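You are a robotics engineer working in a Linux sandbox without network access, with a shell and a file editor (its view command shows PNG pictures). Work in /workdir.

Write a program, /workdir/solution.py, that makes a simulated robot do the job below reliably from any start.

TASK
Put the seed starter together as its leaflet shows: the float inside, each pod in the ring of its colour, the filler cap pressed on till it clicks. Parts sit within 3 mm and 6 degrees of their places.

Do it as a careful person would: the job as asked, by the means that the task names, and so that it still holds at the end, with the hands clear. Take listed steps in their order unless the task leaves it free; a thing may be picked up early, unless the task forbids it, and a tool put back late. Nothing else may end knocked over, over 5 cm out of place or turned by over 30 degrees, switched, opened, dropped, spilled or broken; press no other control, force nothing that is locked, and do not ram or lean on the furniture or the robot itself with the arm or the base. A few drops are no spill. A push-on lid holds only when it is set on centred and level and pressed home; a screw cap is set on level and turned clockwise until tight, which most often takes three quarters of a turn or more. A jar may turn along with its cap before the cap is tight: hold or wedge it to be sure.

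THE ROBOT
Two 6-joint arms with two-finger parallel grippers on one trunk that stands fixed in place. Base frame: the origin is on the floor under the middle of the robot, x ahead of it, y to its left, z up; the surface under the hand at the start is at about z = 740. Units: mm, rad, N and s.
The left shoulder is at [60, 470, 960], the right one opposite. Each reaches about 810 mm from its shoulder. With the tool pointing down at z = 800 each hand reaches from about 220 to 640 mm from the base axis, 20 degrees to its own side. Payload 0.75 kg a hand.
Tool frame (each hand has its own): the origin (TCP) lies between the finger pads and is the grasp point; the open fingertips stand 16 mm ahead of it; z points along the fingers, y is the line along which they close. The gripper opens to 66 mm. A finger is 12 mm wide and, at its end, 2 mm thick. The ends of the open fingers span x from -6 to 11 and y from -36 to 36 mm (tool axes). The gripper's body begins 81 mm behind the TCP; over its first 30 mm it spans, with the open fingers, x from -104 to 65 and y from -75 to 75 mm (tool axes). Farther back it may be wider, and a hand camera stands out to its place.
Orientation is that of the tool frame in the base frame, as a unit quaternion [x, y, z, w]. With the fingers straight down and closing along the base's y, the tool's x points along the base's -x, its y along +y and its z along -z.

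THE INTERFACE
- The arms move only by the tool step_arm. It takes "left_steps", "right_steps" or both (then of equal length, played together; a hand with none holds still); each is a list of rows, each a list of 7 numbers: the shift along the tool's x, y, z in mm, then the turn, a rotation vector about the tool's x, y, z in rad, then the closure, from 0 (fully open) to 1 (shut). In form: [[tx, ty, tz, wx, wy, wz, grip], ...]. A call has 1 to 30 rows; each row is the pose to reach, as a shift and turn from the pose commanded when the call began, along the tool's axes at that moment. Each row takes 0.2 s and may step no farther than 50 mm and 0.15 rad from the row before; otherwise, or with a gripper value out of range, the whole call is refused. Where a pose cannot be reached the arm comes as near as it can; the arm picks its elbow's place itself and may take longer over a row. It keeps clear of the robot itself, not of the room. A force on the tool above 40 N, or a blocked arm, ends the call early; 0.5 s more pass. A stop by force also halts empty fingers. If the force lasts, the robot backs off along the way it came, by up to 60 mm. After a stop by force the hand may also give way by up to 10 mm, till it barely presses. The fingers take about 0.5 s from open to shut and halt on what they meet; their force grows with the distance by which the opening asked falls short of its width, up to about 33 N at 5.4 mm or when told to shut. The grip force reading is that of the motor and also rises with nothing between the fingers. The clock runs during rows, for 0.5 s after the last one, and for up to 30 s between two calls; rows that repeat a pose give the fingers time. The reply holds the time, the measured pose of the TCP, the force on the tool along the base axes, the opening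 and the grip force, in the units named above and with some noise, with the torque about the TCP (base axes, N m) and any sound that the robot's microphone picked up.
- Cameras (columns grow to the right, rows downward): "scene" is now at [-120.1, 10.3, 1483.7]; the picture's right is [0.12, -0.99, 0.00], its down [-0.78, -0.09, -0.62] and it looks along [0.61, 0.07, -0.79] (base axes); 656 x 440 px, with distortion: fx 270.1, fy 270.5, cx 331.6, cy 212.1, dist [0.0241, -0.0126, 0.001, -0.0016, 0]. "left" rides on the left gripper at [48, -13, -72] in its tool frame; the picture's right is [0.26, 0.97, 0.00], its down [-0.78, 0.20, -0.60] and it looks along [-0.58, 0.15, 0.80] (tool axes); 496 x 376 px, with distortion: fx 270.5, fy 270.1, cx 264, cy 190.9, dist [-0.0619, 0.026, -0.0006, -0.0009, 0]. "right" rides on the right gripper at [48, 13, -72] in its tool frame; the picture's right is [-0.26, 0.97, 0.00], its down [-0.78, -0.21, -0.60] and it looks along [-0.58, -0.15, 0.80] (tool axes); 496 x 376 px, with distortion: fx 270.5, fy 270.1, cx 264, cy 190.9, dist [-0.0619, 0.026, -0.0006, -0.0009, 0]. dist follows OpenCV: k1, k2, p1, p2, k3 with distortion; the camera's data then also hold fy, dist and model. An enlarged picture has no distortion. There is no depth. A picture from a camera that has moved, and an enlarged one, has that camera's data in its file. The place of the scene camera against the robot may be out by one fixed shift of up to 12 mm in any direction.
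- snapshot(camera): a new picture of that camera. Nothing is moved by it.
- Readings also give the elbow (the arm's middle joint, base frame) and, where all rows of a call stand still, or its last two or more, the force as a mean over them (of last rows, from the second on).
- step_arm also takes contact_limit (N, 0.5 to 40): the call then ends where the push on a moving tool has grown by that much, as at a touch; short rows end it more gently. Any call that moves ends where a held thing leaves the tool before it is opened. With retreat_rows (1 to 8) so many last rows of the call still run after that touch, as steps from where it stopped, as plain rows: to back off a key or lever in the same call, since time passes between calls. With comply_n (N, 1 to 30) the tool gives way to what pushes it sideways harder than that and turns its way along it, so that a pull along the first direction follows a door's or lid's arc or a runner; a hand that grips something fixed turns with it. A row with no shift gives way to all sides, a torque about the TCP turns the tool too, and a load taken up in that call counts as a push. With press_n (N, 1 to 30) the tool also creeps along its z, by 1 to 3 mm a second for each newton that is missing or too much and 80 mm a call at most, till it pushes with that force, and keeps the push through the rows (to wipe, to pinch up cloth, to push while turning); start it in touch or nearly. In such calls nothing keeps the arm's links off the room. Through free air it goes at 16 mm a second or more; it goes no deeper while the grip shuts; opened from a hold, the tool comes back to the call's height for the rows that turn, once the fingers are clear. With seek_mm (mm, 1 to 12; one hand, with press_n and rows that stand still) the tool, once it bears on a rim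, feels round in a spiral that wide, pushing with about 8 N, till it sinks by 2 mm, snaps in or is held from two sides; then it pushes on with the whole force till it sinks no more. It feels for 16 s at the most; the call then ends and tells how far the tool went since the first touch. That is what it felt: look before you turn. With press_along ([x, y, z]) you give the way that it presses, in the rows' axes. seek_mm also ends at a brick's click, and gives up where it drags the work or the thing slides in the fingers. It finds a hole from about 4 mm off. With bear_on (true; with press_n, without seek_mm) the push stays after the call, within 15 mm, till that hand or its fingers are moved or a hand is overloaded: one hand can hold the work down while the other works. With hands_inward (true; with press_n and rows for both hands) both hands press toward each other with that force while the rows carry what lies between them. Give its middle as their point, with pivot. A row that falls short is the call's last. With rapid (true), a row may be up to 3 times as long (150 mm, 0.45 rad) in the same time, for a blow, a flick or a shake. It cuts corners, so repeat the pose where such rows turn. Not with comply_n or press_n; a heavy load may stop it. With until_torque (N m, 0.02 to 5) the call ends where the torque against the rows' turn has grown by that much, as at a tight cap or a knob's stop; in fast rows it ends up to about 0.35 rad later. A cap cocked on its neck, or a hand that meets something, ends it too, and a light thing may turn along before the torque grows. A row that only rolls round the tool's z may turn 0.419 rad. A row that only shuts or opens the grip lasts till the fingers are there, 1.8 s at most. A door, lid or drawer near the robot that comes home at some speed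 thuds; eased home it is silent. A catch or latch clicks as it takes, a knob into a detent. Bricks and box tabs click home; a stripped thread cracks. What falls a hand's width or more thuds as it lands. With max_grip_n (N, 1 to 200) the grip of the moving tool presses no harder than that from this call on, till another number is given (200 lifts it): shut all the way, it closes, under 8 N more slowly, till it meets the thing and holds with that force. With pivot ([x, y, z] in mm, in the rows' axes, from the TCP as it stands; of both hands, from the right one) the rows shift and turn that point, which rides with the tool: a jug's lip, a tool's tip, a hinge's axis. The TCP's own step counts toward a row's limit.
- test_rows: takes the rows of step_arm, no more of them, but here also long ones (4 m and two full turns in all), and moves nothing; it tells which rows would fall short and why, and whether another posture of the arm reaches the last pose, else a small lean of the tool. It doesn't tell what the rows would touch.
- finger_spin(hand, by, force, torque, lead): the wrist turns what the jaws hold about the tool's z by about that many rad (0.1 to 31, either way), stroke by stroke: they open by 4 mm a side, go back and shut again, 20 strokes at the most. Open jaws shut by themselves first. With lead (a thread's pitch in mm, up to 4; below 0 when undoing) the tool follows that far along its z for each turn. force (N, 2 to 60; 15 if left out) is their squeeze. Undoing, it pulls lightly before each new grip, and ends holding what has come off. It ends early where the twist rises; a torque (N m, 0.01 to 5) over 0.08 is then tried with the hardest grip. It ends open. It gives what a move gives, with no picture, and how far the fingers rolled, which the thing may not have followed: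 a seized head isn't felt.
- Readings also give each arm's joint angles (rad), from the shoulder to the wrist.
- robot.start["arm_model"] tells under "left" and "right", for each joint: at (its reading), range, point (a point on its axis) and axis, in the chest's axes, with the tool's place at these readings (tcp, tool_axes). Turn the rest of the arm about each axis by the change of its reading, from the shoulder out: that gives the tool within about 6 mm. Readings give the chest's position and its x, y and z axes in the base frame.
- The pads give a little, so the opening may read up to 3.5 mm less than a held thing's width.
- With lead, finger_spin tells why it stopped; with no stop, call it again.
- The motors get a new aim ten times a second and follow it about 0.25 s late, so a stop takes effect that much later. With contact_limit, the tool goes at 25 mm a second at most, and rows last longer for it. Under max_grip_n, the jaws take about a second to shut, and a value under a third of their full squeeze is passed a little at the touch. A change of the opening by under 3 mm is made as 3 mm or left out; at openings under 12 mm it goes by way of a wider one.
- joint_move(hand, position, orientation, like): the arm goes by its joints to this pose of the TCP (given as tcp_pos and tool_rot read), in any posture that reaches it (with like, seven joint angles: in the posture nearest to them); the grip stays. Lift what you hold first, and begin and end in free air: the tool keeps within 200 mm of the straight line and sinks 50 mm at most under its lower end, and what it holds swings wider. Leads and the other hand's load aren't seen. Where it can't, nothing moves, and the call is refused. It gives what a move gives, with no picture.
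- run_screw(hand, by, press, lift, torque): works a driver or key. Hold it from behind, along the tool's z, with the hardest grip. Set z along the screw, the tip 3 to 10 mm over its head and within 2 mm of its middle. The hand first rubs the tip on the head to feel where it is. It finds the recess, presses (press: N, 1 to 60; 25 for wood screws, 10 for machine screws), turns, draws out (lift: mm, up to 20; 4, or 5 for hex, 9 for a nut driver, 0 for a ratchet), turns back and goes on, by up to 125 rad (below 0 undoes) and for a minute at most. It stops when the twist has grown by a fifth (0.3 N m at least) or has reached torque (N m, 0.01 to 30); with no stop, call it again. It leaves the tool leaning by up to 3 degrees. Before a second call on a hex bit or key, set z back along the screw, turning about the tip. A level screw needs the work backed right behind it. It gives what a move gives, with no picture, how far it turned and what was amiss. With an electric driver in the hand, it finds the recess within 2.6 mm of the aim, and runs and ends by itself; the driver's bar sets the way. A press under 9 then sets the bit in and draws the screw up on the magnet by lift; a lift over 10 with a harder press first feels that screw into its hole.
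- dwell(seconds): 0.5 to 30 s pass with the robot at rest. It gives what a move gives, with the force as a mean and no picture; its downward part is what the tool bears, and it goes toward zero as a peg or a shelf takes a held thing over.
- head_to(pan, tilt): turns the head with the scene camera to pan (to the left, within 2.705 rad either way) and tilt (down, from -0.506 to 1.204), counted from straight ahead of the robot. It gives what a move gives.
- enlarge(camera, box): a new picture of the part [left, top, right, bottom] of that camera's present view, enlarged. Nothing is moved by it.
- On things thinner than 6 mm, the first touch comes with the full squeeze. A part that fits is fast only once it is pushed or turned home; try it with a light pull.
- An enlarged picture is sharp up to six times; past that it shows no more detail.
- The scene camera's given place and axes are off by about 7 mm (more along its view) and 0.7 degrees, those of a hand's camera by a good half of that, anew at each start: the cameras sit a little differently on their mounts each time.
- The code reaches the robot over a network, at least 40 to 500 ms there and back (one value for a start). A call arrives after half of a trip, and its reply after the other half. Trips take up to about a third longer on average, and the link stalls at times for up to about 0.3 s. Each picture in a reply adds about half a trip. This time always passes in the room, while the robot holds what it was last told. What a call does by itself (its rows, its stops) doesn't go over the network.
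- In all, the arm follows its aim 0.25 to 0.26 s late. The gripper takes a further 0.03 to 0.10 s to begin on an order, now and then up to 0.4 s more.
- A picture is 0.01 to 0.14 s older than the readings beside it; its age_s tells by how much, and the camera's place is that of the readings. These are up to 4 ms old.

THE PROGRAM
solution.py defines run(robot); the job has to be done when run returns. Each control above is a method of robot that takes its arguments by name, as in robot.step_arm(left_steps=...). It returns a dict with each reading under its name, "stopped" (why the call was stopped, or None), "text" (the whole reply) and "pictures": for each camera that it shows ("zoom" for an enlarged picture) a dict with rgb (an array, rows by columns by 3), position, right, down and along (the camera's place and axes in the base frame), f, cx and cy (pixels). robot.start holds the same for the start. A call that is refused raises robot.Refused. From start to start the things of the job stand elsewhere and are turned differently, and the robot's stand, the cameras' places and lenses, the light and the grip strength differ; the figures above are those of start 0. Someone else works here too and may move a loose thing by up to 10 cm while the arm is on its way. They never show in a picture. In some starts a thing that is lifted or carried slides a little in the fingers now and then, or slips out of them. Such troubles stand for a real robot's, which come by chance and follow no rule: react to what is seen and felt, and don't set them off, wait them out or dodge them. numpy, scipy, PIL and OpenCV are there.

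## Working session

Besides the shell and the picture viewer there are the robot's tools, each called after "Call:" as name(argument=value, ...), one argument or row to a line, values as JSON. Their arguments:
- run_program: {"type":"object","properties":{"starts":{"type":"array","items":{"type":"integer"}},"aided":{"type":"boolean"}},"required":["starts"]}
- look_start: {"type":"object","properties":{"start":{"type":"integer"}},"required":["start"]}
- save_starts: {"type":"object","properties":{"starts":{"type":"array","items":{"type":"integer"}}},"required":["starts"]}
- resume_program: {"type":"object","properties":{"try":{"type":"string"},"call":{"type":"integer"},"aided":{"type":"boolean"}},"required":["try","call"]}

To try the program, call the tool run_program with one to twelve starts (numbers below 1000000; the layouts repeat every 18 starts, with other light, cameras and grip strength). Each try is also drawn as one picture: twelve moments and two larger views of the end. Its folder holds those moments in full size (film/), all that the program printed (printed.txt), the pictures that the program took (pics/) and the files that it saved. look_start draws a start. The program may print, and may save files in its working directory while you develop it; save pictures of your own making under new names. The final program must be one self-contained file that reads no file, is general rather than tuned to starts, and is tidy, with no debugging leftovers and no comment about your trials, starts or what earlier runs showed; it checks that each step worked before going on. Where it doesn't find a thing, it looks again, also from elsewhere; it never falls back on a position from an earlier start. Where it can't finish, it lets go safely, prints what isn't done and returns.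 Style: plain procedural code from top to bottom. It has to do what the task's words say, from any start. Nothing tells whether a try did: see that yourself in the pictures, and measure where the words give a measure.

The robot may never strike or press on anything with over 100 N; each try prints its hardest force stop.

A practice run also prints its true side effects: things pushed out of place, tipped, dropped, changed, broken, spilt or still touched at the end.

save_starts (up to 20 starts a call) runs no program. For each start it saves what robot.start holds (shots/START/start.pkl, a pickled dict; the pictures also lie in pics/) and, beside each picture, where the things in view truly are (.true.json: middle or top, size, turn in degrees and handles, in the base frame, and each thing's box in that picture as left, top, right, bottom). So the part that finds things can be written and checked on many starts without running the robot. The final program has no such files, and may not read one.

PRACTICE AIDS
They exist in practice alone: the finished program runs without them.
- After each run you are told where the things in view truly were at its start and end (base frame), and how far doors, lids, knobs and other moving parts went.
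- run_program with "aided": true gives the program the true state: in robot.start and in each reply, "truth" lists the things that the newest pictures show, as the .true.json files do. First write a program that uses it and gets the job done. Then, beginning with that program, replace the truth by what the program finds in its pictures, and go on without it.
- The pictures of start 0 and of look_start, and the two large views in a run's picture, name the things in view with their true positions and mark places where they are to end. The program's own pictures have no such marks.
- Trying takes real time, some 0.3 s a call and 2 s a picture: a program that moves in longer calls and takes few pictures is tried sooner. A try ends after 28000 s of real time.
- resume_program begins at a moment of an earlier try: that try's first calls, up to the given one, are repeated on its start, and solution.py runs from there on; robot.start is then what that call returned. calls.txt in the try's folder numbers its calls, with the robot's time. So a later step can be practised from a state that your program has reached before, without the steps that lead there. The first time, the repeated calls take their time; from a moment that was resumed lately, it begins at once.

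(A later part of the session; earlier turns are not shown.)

```bash
cd /workdir; cat src/60_world.py
```

```text
# ---------------------------------------------------------------- where the things are

THINGS = []
KIT = [("tank", None), ("deck", None), ("lamp", None), ("tray", None), ("post", None), ("float", None), ("cap", None),
       *[("pod", colour) for colour in COLOURS * 2], *[("dome", None)] * 6]
ROUND = ("float", "cap", "pod", "dome")
SEEN = dict(tank=0.5, deck=0.55, lamp=0.55, tray=0.7, post=0.68, float=0.55, cap=0.55, pod=0.5, dome=0.55)
STANDING = [10, 10, 0.7, 0.4, 0.4, 4]
FALLEN = ([8, 8, 2, 1, 1, 10], [8, 8, 5, 8, 8, 10])  # resting as guessed, or else propped on something
AREA = ((200, 780), (-560, 560))
EIGHT_WAYS = np.arange(8) * np.pi / 4


def one(kind):
    return next(thing for thing in THINGS if thing["kind"] == kind)


def name_of(thing):
    return f"{thing['colour']} pod" if thing["kind"] == "pod" else thing["kind"]


def known(*but):
    return [thing for thing in THINGS if thing["T"] is not None and not any(thing is other for other in but)]


def shapes(things, frame=np.eye(4)):
    return [(thing["shape"], inv(frame) @ thing["T"]) for thing in things]


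def joined(group):
    """One shape of several."""
    return [dict(piece, frame=T @ piece["frame"]) for shape, T in group for piece in shape]


def load_of(base):
    """A thing with all that sits in or on it."""
    return [base] + [part for thing in THINGS if thing["on"] is base for part in load_of(thing)]


def assembly():
    return load_of(one("tank"))


def places(thing):
    """The free places of a part in the seed starter: (the thing that takes it, its pose there)."""
    kind, tank, deck, post = thing["kind"], one("tank"), one("deck"), one("post")
    spots = []
    if kind in ("float", "deck", "post"):
        spots = [(tank, {"float": (40, -100, 8), "deck": (0, 0, 77), "post": (104, 0, 40)}[kind])]
    elif kind == "cap" and deck["on"]:
        spots = [(deck, (-36, -100, 6.3))]
    elif kind == "pod" and deck["on"]:
        spots = [(deck, (x, y, -39.6)) for (x, y), colour in zip(RINGS, deck["colour"]) if colour == thing["colour"]]
    elif kind == "dome":
        spots = [(pod, (0, 0, 59)) for pod in known() if pod["kind"] == "pod" and pod["on"]]
    elif kind == "lamp" and post["on"]:
        spots = [(post, (-104, 0, 180))]
    spots = [(base, base["T"] @ pose(spot)) for base, spot in spots]
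    taken = [other["T"][:3, 3] for other in known(thing) if other["kind"] == kind]
    return [(base, T) for base, T in spots if all(norm(T[:3, 3] - p) > 20 for p in taken)]


def distance(points, things):
    """The least distance of points from the rough bodies of things."""
    least = np.inf
    for thing in things:
        x, y, z = apply(inv(thing["T"]), points).T
        for cx, cy, hx, hy, r, low, high in BULK[thing["kind"]]:
            dx, dy = np.abs(x - cx) - hx + r, np.abs(y - cy) - hy + r
            side = np.hypot(np.maximum(dx, 0), np.maximum(dy, 0)) + np.minimum(np.maximum(dx, dy), 0) - r
            up = np.maximum(low - z, z - high)
            least = min(least, np.where((side > 0) & (up > 0), np.hypot(side, up), np.maximum(side, up)).min())
    return least


@cache
def skin(kind):
    """Points all over the rough body of a kind of thing."""
    points = []
    for x, y, hx, hy, r, low, high in BULK[kind]:
        base, way = outline(np.array([hx - r, hy - r], float), r, 12)
        for z in np.linspace(low, high, int((high - low) / 15) + 2):
            points += [np.c_[base + way * r + (x, y), np.full(len(way), z)], [(x, y, z)]]
        grid = np.mgrid[-1:1:(hx // 10 + 1) * 1j, -1:1:(hy // 10 + 1) * 1j].reshape(2, -1).T
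        points.append(np.c_[grid * (hx - r, hy - r) + (x, y), np.full(len(grid), low)])
    return np.vstack(points)


def edge_maps(view, colour):
    """Two maps at a third of the size that tell the direction of edges of a colour."""
    if colour not in view.setdefault("maps", {}):
        small = cv2.resize(view["image"], None, fx=1 / 3, fy=1 / 3, interpolation=cv2.INTER_AREA)
        value = np.log(small + 15) / 0.4 if colour == "any" else likeness(small, colour)[..., None]
        gy, gx = np.gradient(np.atleast_3d(cv2.GaussianBlur(value.astype(np.float32), (0, 0), 0.9)), axis=(0, 1))
        size = (np.sqrt(np.mean(gx * gx + gy * gy, axis=-1)) + 0.05) / view.get("news", 1)
        if colour == "any":
            view["maps"][colour] = [np.mean(m, axis=-1) / size ** 2 for m in (gx * gx - gy * gy, 2 * gx * gy)]
        else:
            view["maps"][colour] = [-g[..., 0] / size for g in (gx, gy)]
    return view["maps"][colour]


def likely_poses(view, shape, attitudes, cell, area):
    """Searches a flattened picture for a shape in the given attitudes (poses over the origin), cell by cell of
    an area. Gives (score, pose) for each likely pose."""
    found = []
    blank = dict(view, cover=None)
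    counts = [max(1, round((high - low) / cell)) for low, high in area]
    half = np.array([(high - low) / count / 2 for (low, high), count in zip(area, counts)])
    for index in np.ndindex(*counts):
        middle = np.array(area)[:, 0] + (2 * np.array(index) + 1) * half
        for attitude in attitudes:
            T = shifted(attitude, (*middle, 0))
            edges = edges_in_view(blank, [(shape, pose())], T)
            if len(edges[0]) < 12:
                continue
            pixels, normals = edge_pixels(view, T, edges)
            level = apply(T, edges[0])[:, 2].mean()
            scale = view["f"][0] / (view["T"][2, 3] - level) / 3
            reach = (half[::-1] * scale).astype(int) + 2
            spots = np.round((pixels - 1) / 3).astype(int)
            low, high = spots.min(axis=0), spots.max(axis=0) + 1
            score = 0
            for colour in set(edges[3]):
                pick = edges[3] == colour
                nx, ny = normals[pick].T
                weights = (nx * nx - ny * ny, 2 * nx * ny) if colour == "any" else (nx, ny)
                for image, weight in zip(edge_maps(view, colour), weights):
                    stamp = np.zeros((high - low)[::-1], np.float32)
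                    np.add.at(stamp, tuple((spots[pick] - low).T[::-1]), weight / len(spots))
                    patch = cv2.getRectSubPix(image, tuple(map(int, high - low + 2 * reach)),
                                              tuple(map(float, (low + high - 1) / 2)))
                    score = score + cv2.matchTemplate(patch, stamp, cv2.TM_CCORR)
            for row, column in np.argwhere((score >= cv2.dilate(score, np.ones((9, 9)))) & (score > 0.15)):
                found.append((score[row, column] * len(spots) ** 0.5,
                              shifted(T, np.r_[reach[::-1] - (row, column), 0] / scale)))
    return found


def ranked(options):
    return [option for _, option in sorted(options, key=lambda pair: -pair[0])]


def in_sight(view, points, things):
    """The pixels of points, and which of them are in the picture and not hidden."""
    pixels, cover = project(view, points), view["cover"]
    clear = np.all((pixels > 0) & (pixels < np.array(cover.shape[::-1]) - 1), axis=1)
    clear[clear] = cover[pixels[clear, 1].astype(int), pixels[clear, 0].astype(int)] == 0
    return pixels, clear & ~crossed(points, view["T"][:3, 3] - points, shapes(things))


def milkiness(view, dome, T):
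    """The share of a dome's inside that is as colourless as it should be; not a number if too little of it shows."""
    points = apply(T, [rz(turn) @ (r, 0, z) for r, z in ((12, 10), (11, 20), (5, 16)) for turn in EIGHT_WAYS])
    pixels, clear = in_sight(view, points, known(dome))
    clear &= ~crossed(points, points - view["T"][:3, 3], shapes([o for o in known(dome) if o["kind"] == "dome"]))
    if clear.sum() < 10:
        return np.nan
    rgb = sample(view["image"], pixels[clear, None])[:, 0]
    rgb = rgb / (rgb.max(axis=1, keepdims=True) + 15)
    return np.mean((rgb[:, 1] - rgb[:, 0] > -0.055) & (np.ptp(rgb, axis=1) < 0.25))


def fit_thing(view, thing, T, sigmas, search=0.0):
    """Fits one thing, and tells whether the fit is good. Of two sigmas, the second must give a clearly better fit."""
    group, others, found = [(thing["shape"], pose())], shapes(known(thing)), None
    for sigma in np.atleast_2d(sigmas):
        new = fit_from_afar(view, group, T, sigma, others, search) if search else fit(view, group, T, sigma, others)
        if not found or weight_of(new) > 1.15 * weight_of(found):
            found = dict(new, sigma=sigma)
    found["good"] = found["share"] > SEEN[thing["kind"]] and found["count"] > 10 \
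        and (thing["kind"] != "dome" or milkiness(view, thing, found["T"]) > 0.6)
    if found["good"] and "news" in view:
        pixels = project(view, apply(found["T"], edges_in_view(view, group, found["T"], others)[0]))
        found["news"] = sample(view["news"], (pixels[:, None] - 1) / 3).mean() if len(pixels) else 0
        found["strength"] *= found["news"]
    return found


def middle_of(kind, T):
    return apply(T, skin(kind).mean(axis=0))


def hidden(view, thing, T):
    """The share of a thing at T that other things would hide."""
    points = apply(T, skin(thing["kind"]))
    return crossed(points, view["T"][:3, 3] - points, shapes(known(thing))).mean()


def vacant(view, thing, T, within):
    """Whether a thing can be at T: no other fills that room, but for those that it sits within, and none of its
    own kind shows at that place of the picture."""
    kind, eye = thing["kind"], view["T"][:3, 3]
    ray = unit(middle_of(kind, T) - eye)
    return distance(apply(T, skin(kind)), known(thing, *within)) > -9 and all(
        norm(np.cross(middle_of(kind, other["T"]) - eye, ray)) > 14 for other in known(thing) if other["kind"] == kind)


def unlike(T, poses):
    return all(norm(difference(T, other) / DEGREES) > 9 for other in poses)


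def best_fit(view, thing, guesses, sigma, search, tries=6, within=()):
    """The best good fit of a thing, or None, from the first few guesses that are vacant."""
    results, tried = [], []
    for T in guesses:
        if len(tried) == tries:
            break
        if unlike(T, tried) and vacant(view, thing, T, within):
            tried.append(T)
            found = fit_thing(view, thing, T, sigma, search)
            if found["good"] and unlike(found["T"], thing["disproved"]) and vacant(view, thing, found["T"], within):
                results.append(found)
                if found["share"] > 0.85 and tries < 10:
                    break
    return max(results, key=weight_of, default=None)


def read_rings(view):
    """Reads the colours of the deck's rings."""
    deck = one("deck")
    turn = np.linspace(0, 2 * np.pi, 40)
    circles = np.array([np.c_[x + 24 * np.cos(turn), y + 24 * np.sin(turn), np.full(40, 6)] for x, y in RINGS])
    rgb = sample(view["image"], project(view, apply(deck["T"], circles.reshape(-1, 3))).reshape(6, 40, 2))
    votes = np.array([likeness(rgb, colour).mean(axis=1) for colour in COLOURS * 2])
    deck["colour"] = [COLOURS[k % 3] for k in linear_sum_assignment(-votes.T)[1]]
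    deck["shape"] = shape_of("deck", deck["colour"], bool(deck["on"]))
    note("rings", deck["colour"])  #D


def level_scene(robot, things):
    """Corrects the scene camera's given pose, so that things which stand on the table come out level on it."""
    eye = SCENE["whole"]["T"][:3, 3]
    sure, pull = np.diag(1 / (np.array([7, 7, 8, 0.7, 0.7, 0.7]) * DEGREES) ** 2), np.zeros(6)
    for thing in things:
        view = zoom(robot, thing["T"][:3, 3] + (0, 0, 30), 380)
        found = fit_thing(view, thing, thing["T"], [9, 9, 9, 1, 1, 2], 6)
        if found["good"]:
            thing["T"] = found["T"]
            effect = np.eye(6)
            effect[:3, 3:] = np.cross(np.eye(3), found["T"][:3, 3] - eye).T
            level = pose((*found["T"][:2, 3], TABLE), rz(yaw_of(found["T"])))
            weight = effect[2:5].T @ np.linalg.inv(np.linalg.inv(found["sure"])[2:5, 2:5])
            sure += weight @ effect[2:5]
            pull += weight @ difference(level, found["T"])[2:5]
    step = np.linalg.solve(sure, pull)
    SCENE.update(fix=nudged(pose(eye), step) @ pose(-eye), level=True)
    SCENE["whole"]["T"] = SCENE["fix"] @ SCENE["whole"]["T"]
    for thing in known():
        thing["T"] = SCENE["fix"] @ thing["T"]
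    note("level", step / DEGREES)  #D


def standing(kind, level=TABLE, widest=180):
    turns = np.radians([0] if kind in ROUND else np.arange(-widest, widest, 3))
    return [pose((0, 0, level), rz(turn)) for turn in turns]


def lying(kind, level, turns):
    return [pose((0, 0, level + height), rz(turn) @ ry(np.radians(tip)) @ rz(np.radians(roll)))
            for tip, roll, height in FALLS.get(kind, []) for turn in (turns if tip < 180 else [0])]


def seek_standing(view, thing, area, cell):
    """Looks for a thing in the tray, then upright on the table. A full tray is known by its pods."""
    kind, tray, looks, found = thing["kind"], one("tray"), thing["shape"], None
    if kind == "tray" and not any(pod["handled"] for pod in THINGS if pod["kind"] == "pod"):
        looks = looks + joined([(shape_of("pod", "any"), pose(hole)) for hole in TRAY_HOLES["pod"]])
    if kind in TRAY_HOLES and tray["T"] is not None:
        holes = [tray["T"] @ pose(hole) for hole in TRAY_HOLES[kind]]
        found = best_fit(view, thing, holes, [3, 3, 1, 1, 1, 1], 4, 6, [tray])
    for widest in [180] if kind in ROUND else [48, 180] if kind != "post" else []:
        if not found:
            guesses = ranked(likely_poses(view, looks, standing(kind, widest=widest), cell, area))
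            guesses = (T for T in guesses if distance(apply(T, [(0, 0, 2)]), known(thing)) > 0)
            found = best_fit(view, thing, guesses, STANDING if SCENE["level"] else [10, 10, 10, 1, 1, 4], 5,
                             6 if kind in ROUND else 9)
    return found


def change_between(view, before):
    """How much two flattened pictures from one eye differ, at a third of their size."""
    now, then = [np.log(cv2.resize(v["image"], None, fx=1 / 3, fy=1 / 3, interpolation=cv2.INTER_AREA) + 15)
                 for v in (view, before)]
    return cv2.dilate(np.abs(now - then - np.median(now - then, axis=(0, 1))).max(axis=-1), np.ones((3, 3)))


def with_news(view, before):
    """A flattened picture with a map, at a third of its size, of how new its edges are: little where they belong to
    known things, or where an earlier picture from the same eye showed them."""
    change = change_between(view, before or view)
    news = np.clip(change / 0.25, 0.2, 1) if before and norm(view["T"] - before["T"]) < 1 else np.ones_like(change)
    for pixel in project(view, edges_in_view(view, shapes(known()), pose(), pitch=2)[0]):
        cv2.circle(news, tuple(map(round, (pixel - 1) / 3)), 1, 0.2, -1)
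    return dict(view, maps={}, news=news)


def unchanged(thing, T, change):
    """Whether the head shows the place of a thing at T plainly, with next to no change there."""
    pixels, clear = in_sight(SCENE["overview"], apply(T, skin(thing["kind"])), known(thing))
    return clear.mean() > 0.5 and sample(change, (pixels[clear, None] - 1) / 3).mean() < 0.12


def askew_at(place):
    """Ways in which a part may perch on its seat."""
    return [place @ pose(R=rz(turn)) @ pose((aside, 0, 4), ry(tilt)) @ pose(R=rz(-turn))
            for turn in EIGHT_WAYS for aside, tilt in ((5, -0.2), (16, 0.4))]


def seek_fallen(view, thing, area, cell):
    """Looks for a part in any way that it may have come to rest: on the table, on other things, or askew at
    its seat."""
    kind, grounds, guesses = thing["kind"], [(TABLE, area)], []
    for other in known(thing, *in_hands()):
        corners = apply(other["T"], skin(other["kind"]))
        grounds += [(other["T"][2, 3] + top, np.c_[corners.min(axis=0), corners.max(axis=0)][:2])
                    for top in TOPS.get(other["kind"], ())]
    turns = np.radians(np.arange(0, 360, 10 if kind in ROUND else 4))
    for level, area in grounds:
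        guesses += likely_poses(view, thing["shape"], standing(kind, level) + lying(kind, level, turns), cell, area)
    change = change_between(SCENE["overview"], thing["before"])
    found = best_fit(view, thing, (T for T in ranked(guesses)[:200] if not unchanged(thing, T, change)), FALLEN, 5, 16)
    results = [found if found and found["news"] > 0.45 else None]
    for base, place in places(thing):
        if norm(place[:3, 3] - thing["last"]) < 60:
            results.append(best_fit(view, thing, askew_at(place), FALLEN[1], 5, 16, assembly()))
    found = max(results, key=weight_of)
    if found and hidden(view, thing, found["T"]) > 0.4:
        thing["last"] = middle_of(kind, found["T"])
        return None
    note("fallen?", found and (found["T"][:3, 3], found["share"], found["count"], found["news"]))  #D
    return found if found and found["count"] > 18 else None


def seek(view, thing, area=AREA):
    """Looks for a thing where it belongs, then standing, then fallen. Tells whether it was found."""
    kind = thing["kind"]
    for base, place in places(thing) if thing["handled"] else []:
        found = best_fit(view, thing, [place], [1.5, 1.5, 1, 1, 1, 1], 0, within=assembly())
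        if found and norm(difference(found["T"], place)[:3]) < 3:
            thing.update(T=place, on=base, shape=shape_of(kind, thing["colour"], seated=True))
            return True
    view, cell = with_news(view, thing["before"]), (view["T"][2, 3] - TABLE) / (3 if kind in ROUND else 0.6)
    found, fallen = seek_standing(view, thing, area, cell), None
    doubtful = not found or thing["handled"] and (found["share"] < 0.8 or found["count"] < 20)
    if doubtful and thing["before"] and kind not in ("tank", "tray"):
        fallen = seek_fallen(view, thing, area, cell)
    thing["fallen"] = weight_of(fallen) > 1.1 * weight_of(found)
    found = fallen if thing["fallen"] else found
    if found:
        thing["T"] = found["T"]
        note("found", name_of(thing), found["T"][:3, 3], found["T"][:3, 2], np.degrees(yaw_of(found["T"])), found["share"], found["count"], found["strength"], thing["fallen"])  #D
    return bool(found)


def best_attitude(view, thing, tilts, search):
    """The best fit of a fallen part in a close picture, tried from the given tilts off its supposed attitude."""
    kind = thing["kind"]
    middle = pose(middle_of(kind, pose()))
    swings = [tilt * rz(turn)[0] for tilt in np.radians(tilts) for turn in EIGHT_WAYS if kind in ROUND]
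    best = fit_thing(view, thing, thing["T"], FALLEN, search)
    if best["share"] < 0.85:
        tilted = [fit_thing(view, thing, thing["T"] @ middle @ pose(R=rot(swing)) @ inv(middle), FALLEN[1], search)
                  for swing in swings]
        best = max([best, *[found for found in tilted if weight_of(found) > 1.15 * weight_of(best)]], key=weight_of)
    note("attitude", name_of(thing), best["T"][:3, 3], best["T"][:3, 2], best["share"], best["visible"])  #D
    return best


def examine(robot, thing):
    """Looks closely at how a fallen part lies."""
    view = zoom(robot, middle_of(thing["kind"], thing["T"]), 300)
    found = best_attitude(view, thing, (25, 50, 90, 130, 170), 6)
    if found["good"] and found["count"] > 40:
        thing["T"] = found["T"]
    keep_picture(view)  #D


def forget(thing):
    """Takes it that a thing is no longer where it was."""
    thing.update(last=thing["T"][:3, 3], before=thing["before"] or SCENE["overview"], T=None, on=None, searches=0,
                 disproved=[], shape=shape_of(thing["kind"], thing["colour"]))


def disprove(thing):
    """Takes it that a thing was seen wrongly, so that it is not found in the same pose again for a while."""
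    thing.update(disproved=[*thing["disproved"][-2:], thing["T"]], T=None, misses=0)


def first_survey(robot, pan):
    """Finds the tank and the deck, levels the scene camera by them, and then finds the rest."""
    for thing in THINGS:
        thing["T"] = None
    take_in(robot.head_to(pan=pan, tilt=0.85))
    SCENE.update(whole=make_view(robot.snapshot(camera="scene")["pictures"]["scene"]), fix=pose())
    view = overview(robot)
    if not (seek(view, one("tank")) and seek(view, one("deck"))):
        raise Setback("the tank or the deck is not seen")
    level_scene(robot, known())
    view["T"] = SCENE["fix"] @ view["T"]
    read_rings(view)
    SCENE["overview"] = view
    for thing in THINGS:
        if thing["T"] is None:
            seek(view, thing)


def move_along(things, motion):
    for thing in things:
        thing["T"] = motion @ thing["T"]


def refit_assembly(view, search, margin):
    """Finds the tank, with what is in it, near its last place. It counts as moved if that fits better by a margin."""
    parts, T = assembly(), one("tank")["T"]
    group, others = shapes(parts, T), shapes(known(*parts))
    found = still = fit(view, group, T, [0.3, 0.3, 0.1, 0.05, 0.05, 0.1], others, spreads=(1,))
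    if still["share"] < 0.8:
        moved = fit_from_afar(view, group, T, [10, 10, 0.3, 0.1, 0.1, 4], others, search)
        found = moved if weight_of(moved) > margin * weight_of(still) else still
        note("assembly", difference(moved["T"], T) / DEGREES, still["share"], moved["share"], weight_of(moved) / (weight_of(still) + 1e-3), found is moved)  #D
    if found["share"] > 0.35:
        move_along(parts, found["T"] @ inv(T))
    return found["share"] > 0.35


def seek_assembly(view):
    """Looks all over the table for the tank with what is in it."""
    parts, frame = assembly(), one("tank")["T"]
    group = shapes(parts, frame)
    whole = dict(one("tank"), shape=joined(group), before=SCENE["overview"])
    for part in parts:
        part["T"] = None
    found = seek(view, whole)
    for part, (_, T) in zip(parts, group):
        part["T"] = whole["T"] @ T
    return found


def in_hands():
    return [ARM[hand]["held"] for hand in HANDS if ARM[hand]["held"]]


def survey(robot):
    """Checks that everything is where it was, and looks for what is not."""
    view = overview(robot)
    if not refit_assembly(view, 15, 1.05) and not seek_assembly(view):
        raise Setback("the tank is not seen")
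    for thing in assembly()[1:]:
        if len(load_of(thing)) == 1 and not (thing["kind"] == "float" and one("deck")["on"]):
            found = fit_thing(view, thing, thing["T"], [1, 1, 0.5, 0.5, 0.5, 1])
            dome = thing["kind"] == "dome"
            if found["share"] < (0.25 if dome else 0.4) and found["visible"] > 20 \
                    or dome and milkiness(view, thing, thing["T"]) < 0.4:
                note("lost from its seat", name_of(thing), found["share"], milkiness(view, thing, thing["T"]))  #D
                forget(thing)
    for thing in known(*assembly(), *in_hands()):
        found = fit_thing(view, thing, thing["T"], [2, 2, 0.5, 0.5, 0.5, 1])
        if found["good"]:
            thing["T"] = found["T"]
        elif found["visible"] > 14 and found["share"] < 0.85 * SEEN[thing["kind"]]:
            note("lost", name_of(thing), found["share"])  #D
            forget(thing)
    SCENE["overview"] = view
    for thing in THINGS:
        if thing["T"] is None:
            seek(view, thing)
```

```bash
cd /workdir; cat src/80_job.py
```

```text
# ---------------------------------------------------------------- taking a part

ANY_SIDE = range(-180, 180, 10)
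ALIKE = dict.fromkeys(ROUND, ANY_SIDE) | dict(post=(0, 180))  # turns that leave a part's looks the same
BACK = 60  # how far behind a grasp the tool stops to look


def way(point, width, spare, sides, leans, force=200):
    """Where the fingers take a part, how wide it is there and how much wider they open, from which sides and
    how far leaning (degrees), and how hard (N)."""
    return dict(point=point, width=width, open=width + spare, sides=sides, leans=range(leans[0], leans[1] + 1, 5),
                force=force)


# The ways to take each part, the best first. The steep ones are for a part that has fallen over.
WAYS = {
    "tank": [way((-80.5, 0, 70), 9, 25, (-90, 90), (0, 35)), way((108, 0, 62), 47, 16, (0,), (0, 15))],
    "float": [way((0, 0, 82), 12, 22, ANY_SIDE, (0, 30)), way((0, 0, 50), 12, 22, ANY_SIDE, (35, 120))],
    "deck": [way((0, 0, 15), 13, 21, (-90, 90), (0, 25)), way((0, 0, 17), 13, 21, (-90, 90), (30, 45))],
    "cap": [way((0, 0, 9.5), 40, 18, ANY_SIDE, (0, 15)), way((0, 0, 10), 40, 18, ANY_SIDE, (20, 120))],
    "pod": [way((0, 0, 54.5), 44, 14, ANY_SIDE, (0, 40), 14), way((0, 0, 52), 44, 18, ANY_SIDE, (45, 120), 14)],
    "dome": [way((0, 0, 11), 43, 14, ANY_SIDE, (0, 30), 9), way((0, 0, 12), 43, 16, ANY_SIDE, (35, 180), 9)],
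    "post": [way((0, 0, height), width, 22, sides, leans) for width, sides in ((22, (0, 180)), (16, (-90, 90)))
             for height, leans in ((145, (20, 45)), (120, (40, 130)), (50, (70, 130)), (100, (-120, -60)))],
    "lamp": [way((50, 0, 11), 28, 20, (0,), (0, 30)), way((68, 0, 11), 28, 20, (0, 180), (0, 50)),
             way((58, 0, 14), 28, 20, (0,), (35, 50)), way((48, 0, 16), 28, 20, (0,), (35, 45))],
}


def grasp_of(how, side, lean):
    """The tool's pose in a part's frame."""
    R = rz(np.radians(side)) @ ry(-np.radians(lean)) @ np.diag([-1, 1, -1])
    return pose(how["point"], R) @ pose(-PINCH)


def open_hand(how):
    """Points of the hand as it opens for a part, but for the very tips, which may go near the ground."""
    return np.minimum(hand_points(how["open"]), (np.inf, np.inf, 7))


def merit(hand, T, lift, points, things):
    """How good a tool pose is to come to, to leave and to lift from; below 0 it will not do."""
    effort = max(strain(hand, P) for P in (T, T @ pose((0, 0, -BACK)), shifted(T, (0, 0, lift))))
    if effort >= 1:
        return 10 * (0.99 - effort)
    room = min(clearance(points, T @ pose((0, 0, -back)), things) for back in (0, 25))
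    return min(room - 2, 8) * (1 - 0.7 * effort ** 2) if room > 2 else room - 3


def plan(thing, place, start=None):
    """The best way to take a thing to a place, or None: the hand, the way, the tool's pose on the thing, and the
    thing's pose, for which a turn counts that leaves its looks the same."""
    kind, others, start = thing["kind"], known(thing), thing["T"] if start is None else start
    lifts = (0, 0) if kind == "tank" else (35, SEATS[kind]["depth"] + 25)
    options = []
    for how in WAYS[kind]:
        points = open_hand(how)
        for hand, lean in product(HANDS, how["leans"]):
            grasps = [grasp_of(how, side, lean) for side in how["sides"]]
            taking = np.array([merit(hand, start @ grasp, lifts[0], points, others) for grasp in grasps])
            if taking.max() < 0:
                continue
            leaving = np.array([merit(hand, place @ grasp, lifts[1], points, others) for grasp in grasps])
            alike = kind in ROUND or kind == "post" and thing["fallen"]
            a, b = (taking.argmax(), leaving.argmax()) if alike else [np.minimum(taking, leaving).argmax()] * 2
            if min(taking[a], leaving[b]) > 0:
                options.append((min(taking[a], leaving[b]) * (1 - abs(lean) / 200) + 0.1 * (taking[a] + leaving[b]),
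                                dict(hand=hand, how=how, grasp=grasps[b], start=start @ grasps[a] @ inv(grasps[b]))))
        if options:
            best = ranked(options)[0]
            note("plan", name_of(thing), start[:3, 3], place[:3, 3], max(o[0] for o in options), best["hand"], WAYS[kind].index(how), np.degrees(np.pi - lean_of(best["grasp"])))  #D
            return best
    return None


def still_holds(hand):
    width = ARM[hand]["how"]["width"]
    return ARM[hand]["gap"] > width - max(4.5, 0.2 * width)


def take(robot, thing, hand, how, grasp, start, goal=None):
    """Goes to a thing, looks at it from near by, and shuts the fingers on it."""
    arm, thing["T"] = ARM[hand], start
    arm.update(how=how, grip=1 - how["open"] / 66)
    travel(robot, hand, thing["T"] @ grasp @ pose((0, 0, -BACK)))
    look_at(robot, hand, thing)
    if merit(hand, thing["T"] @ grasp, 0, open_hand(how), known(thing)) < -4:
        raise Setback(f"the {name_of(thing)} has to be taken in another way")
    glide(robot, hand, thing["T"] @ grasp @ pose((0, 0, -25)))
    look_at(robot, hand, thing)
    settle(robot, hand, thing["T"] @ grasp @ pose((0, 0, -25)), PINCH, [2.5, 2.5, 5, 2, 2, 2], 3)
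    glide(robot, hand, thing["T"] @ grasp, 10)
    for _ in range(3):
        look_at(robot, hand, thing)
        way_left = norm(difference(thing["T"] @ grasp, tool(hand))[:3])
        settle(robot, hand, thing["T"] @ grasp, PINCH, [1.5, 1.5, 1.3, 1.5, 1.5, 1.5], 5)
        if way_left < 6:
            break
    thing["handled"] = True
    set_jaws(robot, hand, 0, how["force"])
    note("shut", name_of(thing), arm["gap"], DEV["log"][-1][2][hand + "_gripper_force"])  #D
    if not still_holds(hand) or arm["gap"] > how["width"] + 4:
        raise Setback(f"the fingers missed the {name_of(thing)}")
    thing["before"] = thing["before"] if thing["fallen"] else None
    if thing["kind"] == "post":  # the pads turn it square to themselves
        thing["T"] = thing["T"] @ pose(R=rz(yaw_of(inv(thing["T"]) @ tool(hand) @ inv(grasp))))
    hold = inv(tool(hand)) @ thing["T"]
    arm.update(held=thing, hold=shifted(hold, (0, -apply(hold, how["point"])[1], 0)), goal=goal, origin=thing["T"],
               tries=0)
    keep_picture(hand_view(robot, hand), hand)  #D


def lift(robot, hand, height):
    """Lifts the held thing straight up, and checks that it came along."""
    glide(robot, hand, shifted(tool(hand), (0, 0, height)), 12)
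    if not still_holds(hand):
        raise Setback(f"the {name_of(ARM[hand]['held'])} slipped out of the fingers")


def release(robot, hand):
    """Opens the fingers and draws the hand back."""
    arm = ARM[hand]
    arm["held"]["fallen"] = lean_of(arm["held"]["T"]) > 0.5
    arm["held"] = None
    set_jaws(robot, hand, min(arm["gap"] + 16, 66))
    glide(robot, hand, tool(hand) @ pose((0, 0, -BACK)), 15)


# ---------------------------------------------------------------- setting a part in its place


def misfit(thing, place):
    """How far the leading point of a part is from its place: sideways and upward in mm, and turned in degrees."""
    tip, relative = pose(SEATS[thing["kind"]]["tip"]), inv(place) @ thing["T"]
    step = difference(relative @ tip, tip)
    return norm(step[:2]), step[2], np.degrees(lean_of(relative) if thing["kind"] in ROUND else norm(step[3:]))


def height_over(thing, place):
    return misfit(thing, place)[1]


def aim(hand, place, height):
    """The tool's pose that holds its part at a height over a place."""
    return shifted(place, (0, 0, height)) @ inv(ARM[hand]["hold"])


# For each part: how high over its seat it may first touch something and where it begins to enter, how finely it is
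# lined up there (3 x mm, 3 x degrees), the point that leads, and how hard it is pushed home (N).
SEATS = {
    "float": dict(depth=16, entry=16, leeway=[1.0, 1.0, 2.5, 1.5, 1.5, 3], tip=(0, 0, 0), push=3),
    "deck": dict(depth=31, entry=8, leeway=[0.9, 0.9, 2.5, 0.8, 0.8, 0.35], tip=(0, 0, 0), push=5),
    "cap": dict(depth=11, entry=11, leeway=[0.9, 0.9, 2.5, 2.5, 2.5, 3], tip=(0, 0, 0), push=2),
    "pod": dict(depth=46, entry=46, leeway=[2.0, 2.0, 3.0, 2.5, 2.5, 3], tip=(0, 0, 10), push=3),
    "dome": dict(depth=18, entry=8, leeway=[1.0, 1.0, 2.5, 2.5, 2.5, 3], tip=(0, 0, 0), push=3),
    "post": dict(depth=37, entry=37, leeway=[0.9, 0.9, 2.5, 0.8, 0.8, 1.5], tip=(0, 0, 0), push=2),
    "lamp": dict(depth=26, entry=26, leeway=[0.8, 0.8, 2.5, 1.0, 1.0, 1.0], tip=(104, 0, 0), push=3),
}


def check_swing(hand):
    """Gives up a hold in which a part has swung too far, so that it is taken anew."""
    arm = ARM[hand]
    swing = norm(difference(arm["hold"], arm["carried"])[3:])
    if arm["held"]["kind"] != "post" and swing > np.radians(7):
        arm["goal"] = None
        raise Setback(f"the {name_of(arm['held'])} has swung in the fingers")


def line_up(robot, hand, base, spot):
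    """Brings the held part to just over its entry, till the cameras show it in line with its seat."""
    arm = ARM[hand]
    seat = SEATS[arm["held"]["kind"]]
    height, leeway = seat["entry"] + 5, np.array(seat["leeway"])
    for attempt in range(6):
        check_swing(hand)
        goal, tip = aim(hand, base["T"] @ spot, height), apply(arm["hold"], seat["tip"])
        if norm(difference(goal, tool(hand)) / DEGREES) > 5:
            glide(robot, hand, goal, 10)
        settle(robot, hand, goal, tip, leeway, 5)
        observe(robot, hand, arm["held"], base)
        miss = difference(aim(hand, base["T"] @ spot, height) @ pose(tip), tool(hand) @ pose(tip)) / DEGREES
        note("lined", miss)  #D
        if max(norm(miss[:2]) / leeway[0], *np.abs(miss[2:] / leeway[2:])) < (1.4 if attempt < 3 else 2.5):
            return
    raise Setback(f"the {name_of(arm['held'])} cannot be lined up with its seat")


def wiggle(robot, hand, place, radius, push):
    """Rubs the held part round on what it rests on, pressing lightly."""
    arm = ARM[hand]
    height = max(height_over(arm["held"], place) - 1, 0)
    turns = np.linspace(0, 4 * np.pi, 18)
    sizes = radius * np.minimum(1, np.minimum(turns + 0.5, 4 * np.pi - turns) / 2)
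    path = [joints(hand, shifted(aim(hand, place, height), (r * np.cos(a), r * np.sin(a), 0)))[0]
            for a, r in zip(turns, sizes)]
    follow(robot, hand, path, push, apply(arm["hold"], SEATS[arm["held"]["kind"]]["tip"]))


def best_turn(hand, place, turns):
    """A place for the held part, turned so that the hand has the most room there: (merit, place)."""
    thing = ARM[hand]["held"]
    kind, points = thing["kind"], open_hand(ARM[hand]["how"])
    turned = [place @ pose(R=rz(turn)) for turn in np.radians(turns)]
    merits = [merit(hand, aim(hand, T, 0), SEATS[kind]["depth"] + 25, points, known(thing)) for T in turned]
    return max(zip(merits, turned), key=lambda option: option[0] - 0.2 * norm(difference(option[1], place)[3:]))


def come_over(robot, hand, base, spot):
    """Carries the held part over its seat, and sees how it lies in the hand. Gives the spot, turned to suit that."""
    arm = ARM[hand]
    thing, kind = arm["held"], arm["held"]["kind"]
    height = SEATS[kind]["depth"] + (40 if kind == "post" else 25)
    if kind in ("post", "lamp"):
        place = base["T"] @ spot
        busy = np.vstack([skin(kind), apply(inv(arm["hold"]), open_hand(arm["how"]))])
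        busy = np.vstack([apply(place, busy) + (0, 0, rise) for rise in (0, 30, 60)])
        watch(robot, OTHER[hand], apply(place, np.add(SEATS[kind]["tip"], (0, 0, SEATS[kind]["entry"]))), busy)
    travel(robot, hand, aim(hand, base["T"] @ spot, height))
    observe(robot, hand, thing, base)
    if merit(hand, aim(hand, base["T"] @ spot, 0), SEATS[kind]["depth"], open_hand(arm["how"]), known(thing)) < -2:
        value, place = best_turn(hand, base["T"] @ spot, ALIKE.get(kind, [0]))
        note("turned anew", value)  #D
        if value < -2:
            arm["goal"] = None
            raise Setback(f"the {name_of(thing)} lies badly in the hand")
        spot = inv(base["T"]) @ place
        travel(robot, hand, aim(hand, place, height))
        observe(robot, hand, thing, base)
    return spot


def enter(robot, hand, base, spot):
    """Lowers the held part through the mouth of its seat. Where it catches, it is rubbed round and tried anew."""
    thing = ARM[hand]["held"]
    kind = thing["kind"]
    entry, depth = SEATS[kind]["entry"], SEATS[kind]["depth"]
    if depth > entry + 5:
        glide(robot, hand, aim(hand, base["T"] @ spot, depth + 4), 10)
    for offset in ((0, 0), (0, 0), (0, 1.5), (0, -1.5), (1.5, 0), (-1.5, 0)):
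        near = spot @ pose((*offset, 0))
        line_up(robot, hand, base, near)
        glide(robot, hand, aim(hand, base["T"] @ near, max(entry - (6 if kind == "lamp" else 9), 0)), 4, push=0)
        note("enter", misfit(thing, base["T"] @ spot), ARM[hand]["force"])  #D
        if kind != "lamp" and height_over(thing, base["T"] @ spot) > max(entry - 5, 4):
            wiggle(robot, hand, base["T"] @ spot, 2.5, 4)
            note("wiggled", misfit(thing, base["T"] @ spot), ARM[hand]["force"])  #D
        if not parked(OTHER[hand]):
            observe(robot, hand, thing, base)
            note("entered", misfit(thing, base["T"] @ spot))  #D
        aside, height, _ = misfit(thing, base["T"] @ spot)
        if height < entry - (2.5 if kind == "lamp" else 4) and aside < 6:
            return
        lift(robot, hand, entry + 7 - height)
    raise Setback(f"the {name_of(thing)} does not go in")


def lower_home(robot, hand, base, spot):
    """Lowers the held part to the bottom of its seat, till the cameras show it there."""
    arm = ARM[hand]
    thing, seat = arm["held"], SEATS[arm["held"]["kind"]]
    glide(robot, hand, aim(hand, base["T"] @ spot, 0), 7, push=seat["push"], tip=apply(arm["hold"], seat["tip"]))
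    for attempt in range(3):
        note("down", misfit(thing, base["T"] @ spot), arm["force"])  #D
        observe(robot, hand, thing, base)
        aside, height, turn = misfit(thing, base["T"] @ spot)
        note("seen", aside, height, turn)  #D
        if aside < 3.5 and height < (9 if thing["kind"] == "cap" else 2.5):
            break
        check_swing(hand)
        if attempt == 2 and (aside > 4 or height > 6):
            raise Setback(f"the {name_of(thing)} does not go home")
        wiggle(robot, hand, base["T"] @ spot, 2, seat["push"] + 2)
    follow(robot, hand, [arm["q"]] * 2, 0)


def put_in(robot, hand):
    """Sets the held part in its place, lets go, and checks that it sits there."""
    arm = ARM[hand]
    thing, (base, spot) = arm["held"], arm["goal"]
    arm["tries"] += 1
    spot = come_over(robot, hand, base, spot)
    arm.update(clicked=False, carried=arm["hold"])
    enter(robot, hand, base, spot)
    thing["shape"] = shape_of(thing["kind"], thing["colour"], seated=True)
    lower_home(robot, hand, base, spot)
    release(robot, hand)
    if thing["kind"] != "cap":
        thing["T"] = base["T"] @ spot
    observe(robot, hand, thing, base)
    if thing["kind"] == "cap" and not arm["clicked"] and misfit(thing, base["T"] @ spot)[0] < 3:
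        press_home(robot, hand, thing)
        thing["T"] = base["T"] @ spot if arm["clicked"] else thing["T"]
        observe(robot, hand, thing, base)
    aside, height, turn = misfit(thing, base["T"] @ spot)
    step = difference(inv(base["T"] @ spot) @ thing["T"], pose())
    note("left", aside, height, turn, step / DEGREES)  #D
    if not arm["clicked"] if thing["kind"] == "cap" else aside > 3 or height > 2.8 or turn > 5.5:
        raise Setback(f"the {name_of(thing)} does not sit right")
    thing["on"] = base
    if thing["kind"] != "lamp":
        thing["T"] = base["T"] @ spot @ nudged(pose(), step * (1, 1, 0, 0, 0, 1) * (thing["kind"] != "dome"))


def press_home(robot, hand, cap):
    """Presses on the middle of the cap with shut fingers, harder and harder, till it clicks."""
    arm, tip = ARM[hand], (4.2, 0, 17.7)
    set_jaws(robot, hand, 0, 15)
    touch = pose(apply(cap["T"], (0, 0, 18)), tool(hand)[:3, :3]) @ pose(np.negative(tip))
    glide(robot, hand, shifted(touch, (0, 0, 8)), 10)
    settle(robot, hand, shifted(touch, (0, 0, 8)), tip, [1.5, 1.5, 3, 3, 3, 5], 4)
    glide(robot, hand, shifted(touch, (0, 0, -2)), 4, push=3, tip=tip)
    for force in (8, 12, 16, 20, 24, 28):
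        if not arm["clicked"]:
            follow(robot, hand, [joints(hand, shifted(touch, (0, 0, -2)))[0]] * 2, force, tip)
            note("press", force, difference(tool(hand), touch) / DEGREES, arm["force"], arm["clicked"])  #D
    glide(robot, hand, shifted(touch, (0, 0, 50)), 12)
    set_jaws(robot, hand, 50)


def free_spots(thing, attitude, near, keep_out=None):
    """Poses for a thing on the table, in sight, with room all round and off the given points; the nearest first."""
    body, others = skin(thing["kind"]), known(thing)
    for middle in sorted(product(range(360, 660, 20), range(-460, 480, 20)), key=lambda xy: norm(xy - near[:2])):
        spot = shifted(attitude, np.r_[middle - middle_of(thing["kind"], attitude)[:2], 0])
        points = apply(spot, body)
        if distance(points, others) > 28 and points[:, 0].min() > 260 and np.abs(points[:, 1]).max() < 530 \
                and hidden(SCENE["whole"], thing, spot) < 0.2 \
                and (keep_out is None or distance(keep_out, [dict(thing, T=spot)]) > 45):
            yield spot


def on_table(kind, R):
    """The attitude of a thing that is turned by R and touches the table."""
    return pose((0, 0, TABLE - (skin(kind) @ R[2]).min()), R)


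def set_down(robot, hand, place):
    """Sets the held thing on the table."""
    travel(robot, hand, aim(hand, place, 30))
    check_hold(hand, locate(robot, hand))
    glide(robot, hand, aim(hand, place, 6), 10)
    settle(robot, hand, aim(hand, place, 6), PINCH, [3, 3, 2, 2, 2, 9], 3)
    glide(robot, hand, aim(hand, place, -1), 5, push=0)
    ARM[hand]["held"]["T"] = place
    release(robot, hand)


def put_back(robot, hand):
    """Sets the held part on the table near where it was taken from: upright, or else as it lay."""
    thing, origin = ARM[hand]["held"], ARM[hand]["origin"]
    kind = thing["kind"]
    thing["shape"] = shape_of(kind, thing["colour"])
    for R in (rz(yaw_of(origin)), origin[:3, :3], thing["T"][:3, :3]):
        turns = ANY_SIDE if kind == "post" and R[2, 2] > 0.99 else ALIKE.get(kind, [0])
        for spot in islice(free_spots(thing, on_table(kind, R), middle_of(kind, origin)), 0, None, 3):
            value, place = best_turn(hand, spot, turns)
            if value > 0:
                return set_down(robot, hand, place)
    raise Setback(f"there is no room to put the {name_of(thing)} back")


def carry(robot, thing, place, planned):
    take(robot, thing, **planned)
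    lift(robot, planned["hand"], 30)
    set_down(robot, planned["hand"], place)


def set_aside(robot, thing, keep_out):
    """Stands a thing on a free spot of the table, off the given points."""
    attitude = pose((0, 0, TABLE), rz(yaw_of(thing["T"])))
    for spot in islice(free_spots(thing, attitude, thing["T"][:3, 3], keep_out), 0, 100, 5):
        planned = plan(thing, spot)
        if planned:
            return carry(robot, thing, spot, planned)
    raise Setback(f"there is no room to set the {name_of(thing)} aside")


def make_ready(robot, thing, place):
    """Moves a part that cannot go straight to its place. It is stood where it is better reached, or else laid
    crosswise before a shoulder, so that it can be stood up next. Tells whether it could."""
    kind = thing["kind"]
    shoulders = sorted(SHOULDER.values(), key=lambda shoulder: norm(shoulder - thing["T"][:3, 3]))
    for upright, shoulder in product((False,) if kind == "post" else (True, False), shoulders):
        handy = shoulder * (0, 0.75, 0) + (470, 0, 0)
        crosswise = lying(kind, TABLE, np.arctan2(*(shoulder - handy)[1::-1]) + np.array([1.4, -1.4]))
        for attitude in [pose((0, 0, TABLE), rz(yaw_of(place)))] if upright else crosswise:
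            for spot in islice(free_spots(thing, attitude, handy), 0, 40 if lean_of(attitude) < 3 else 0, 10):
                onward = place if upright or kind == "post" else pose((*spot[:2, 3], TABLE))
                planned = plan(thing, spot)
                if planned and plan(thing, onward, spot):
                    carry(robot, thing, spot, planned)
                    return True
    return False


WORKPLACE = pose((310, 14, TABLE))  # where both arms reach all of the tank


def draw_tank_near(robot):
    """Slides the tank to the workplace, or first takes a part out of its way."""
    tank = one("tank")
    step = difference(WORKPLACE, tank["T"])
    swept = np.vstack([apply(nudged(tank["T"], step * s), skin("tank")) for s in np.linspace(0, 1, 12)])
    for thing in known(*assembly()):
        if thing["kind"] in ROUND and distance(swept, [thing]) < 14:
            return set_aside(robot, thing, swept)
    planned = plan(tank, WORKPLACE)
    if not planned:
        raise Setback("the tank cannot be drawn near")
    hand = planned["hand"]
    take(robot, tank, **planned)
    before, parts = tank["T"], assembly()[1:]
    try:
        glide(robot, hand, shifted(aim(hand, WORKPLACE, 0), (0, 0, 1)), 12, push=0)
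        release(robot, hand)
    finally:
        tank["T"] = pose((*tank["T"][:2, 3], before[2, 3]), rz(yaw_of(tank["T"]) - yaw_of(before)) @ before[:3, :3])
        move_along(parts, tank["T"] @ inv(before))


def fit_next(robot, kind):
    """Takes a part of a kind and sets it in its place. A fallen part comes first. So do the far places, as the hand
    leans over the rest."""
    tank, far = one("tank"), SHOULDER["right"][:2]
    for thing in known(*assembly()):
        if thing["kind"] != kind and distance(apply(thing["T"], skin(thing["kind"])) - (0, 0, 20), assembly()) < -2 \
                and thing["T"][2, 3] > TABLE + 60:
            return set_aside(robot, thing, apply(tank["T"], skin("tank")))
    for thing in undone():
        if thing["kind"] == kind and thing["T"] is None:
            search_by_hand(robot, thing)
        if thing["kind"] == kind and thing["T"] is not None and thing["fallen"]:
            examine(robot, thing)
    options = ranked([(1e3 * thing["fallen"] + norm(place[:2, 3] - far) - norm(thing["T"][:2, 3] - far) / 10,
                       (thing, base, place))
                      for thing in known(*assembly()) if thing["kind"] == kind for base, place in places(thing)])
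    for thing, base, place in options:
        planned = plan(thing, place)
        if planned:
            take(robot, thing, goal=(base, inv(base["T"]) @ place), **planned)
            lift(robot, planned["hand"], 35)
            return put_in(robot, planned["hand"])
        if thing["fallen"] and make_ready(robot, thing, place):
            return None
    if options and norm(difference(tank["T"], WORKPLACE) / DEGREES) > 12 and plan(tank, WORKPLACE):
        return draw_tank_near(robot)
    if not any(make_ready(robot, thing, place) for thing, _, place in options if not thing["fallen"]):
        for thing in known(*assembly()):
            if thing["kind"] == kind and (thing["fallen"] or kind in ROUND):
                disprove(thing)
        raise Setback(f"no {kind} can be taken to its place")


ORDER = ("float", "deck", "cap", "pod", "dome", "post", "lamp")


def undone():
    return [thing for kind in ORDER for thing in THINGS if thing["kind"] == kind and not thing["on"]]


def next_step(robot):
    for hand in HANDS:
        arm = ARM[hand]
        if arm["held"]:
            kind = arm["held"]["kind"]
            again = arm["goal"] and arm["tries"] < (5 if kind == "post" else 2) and kind == undone()[0]["kind"]
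            return put_in(robot, hand) if again else put_back(robot, hand)
    for hand in HANDS:
        if not ARM[hand]["sightings"]:
            get_bearings(robot, hand)
    if not one("deck")["on"] and norm(difference(one("tank")["T"], WORKPLACE) / DEGREES) > 20:
        return draw_tank_near(robot)
    fit_next(robot, undone()[0]["kind"])


def recover(robot, hand):
    """Frees a hand after a setback. A part that it still holds stays in it."""
    arm = ARM[hand]
    thing = arm["held"]
    if arm["stopped"]:
        take_command(robot, hand)
    if thing and not still_holds(hand):
        arm["held"] = None
        if thing["kind"] != "tank":
            forget(thing)
    if arm["held"] and thing["kind"] != "tank":
        if not parked(hand):
            lift(robot, hand, SEATS[thing["kind"]]["depth"] + 10)
    elif arm["grip"] == 1:
        set_jaws(robot, hand, min(arm["gap"] + 16, 66))
        arm["held"] = None


def clear_hands(robot):
    for hand in HANDS:
        recover(robot, hand)
    for hand in HANDS:
        if not ARM[hand]["ready"]:
            get_ready(robot, hand)
        park(robot, hand)


def begin(robot):
    """Sets up what is known at the start."""
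    for hand in HANDS:
        ARM[hand] = dict(errors=np.zeros(18), spread=np.diag(ERRORS ** 2), base=pose(), tip=pose(), shift=np.zeros(3),
                         twist=np.eye(3), lag=JOINT_LAG.copy(), seen=pose(), sightings=0, backdrop=0, grip=0.0,
                         held=None, clicked=False, stopped=True, ready=False,
                         range=np.delete(robot.start["arm_model"][hand]["range"], 2, axis=0) + (0.01, -0.01))
    THINGS[:] = [dict(kind=kind, colour=colour, shape=shape_of(kind, colour), T=None, on=None, handled=False,
                      fallen=False, last=MIDDLE, before=None, searches=0, misses=0, disproved=[])
                 for kind, colour in KIT]
    SCENE.update(level=False)
    take_in(robot.start)


def run(robot):
    begin(robot)
    fewest, idle = len(THINGS), 0
    while idle < 24:
        try:
            clear_hands(robot)
            if SCENE["level"]:
                survey(robot)
            else:
                first_survey(robot, (0, 0.2, -0.2)[idle % 3])
            if not undone():
                break
            note("=====", undone()[0]["kind"])  #D
            next_step(robot)
        except (Setback, robot.Refused) as trouble:
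            note("SETBACK", trouble)  #D
            print(f"Setback: {trouble}")
        idle = 0 if len(undone()) < fewest else idle + 1
        fewest = min(fewest, len(undone()))
    for _ in range(4):
        try:
            clear_hands(robot)
            for hand in HANDS:
                if ARM[hand]["held"]:
                    put_back(robot, hand)
        except (Setback, robot.Refused) as trouble:
            print(f"Setback: {trouble}")
    print("Not done: " + ", ".join(name_of(thing) for thing in undone()) if undone() else "Done.")
```

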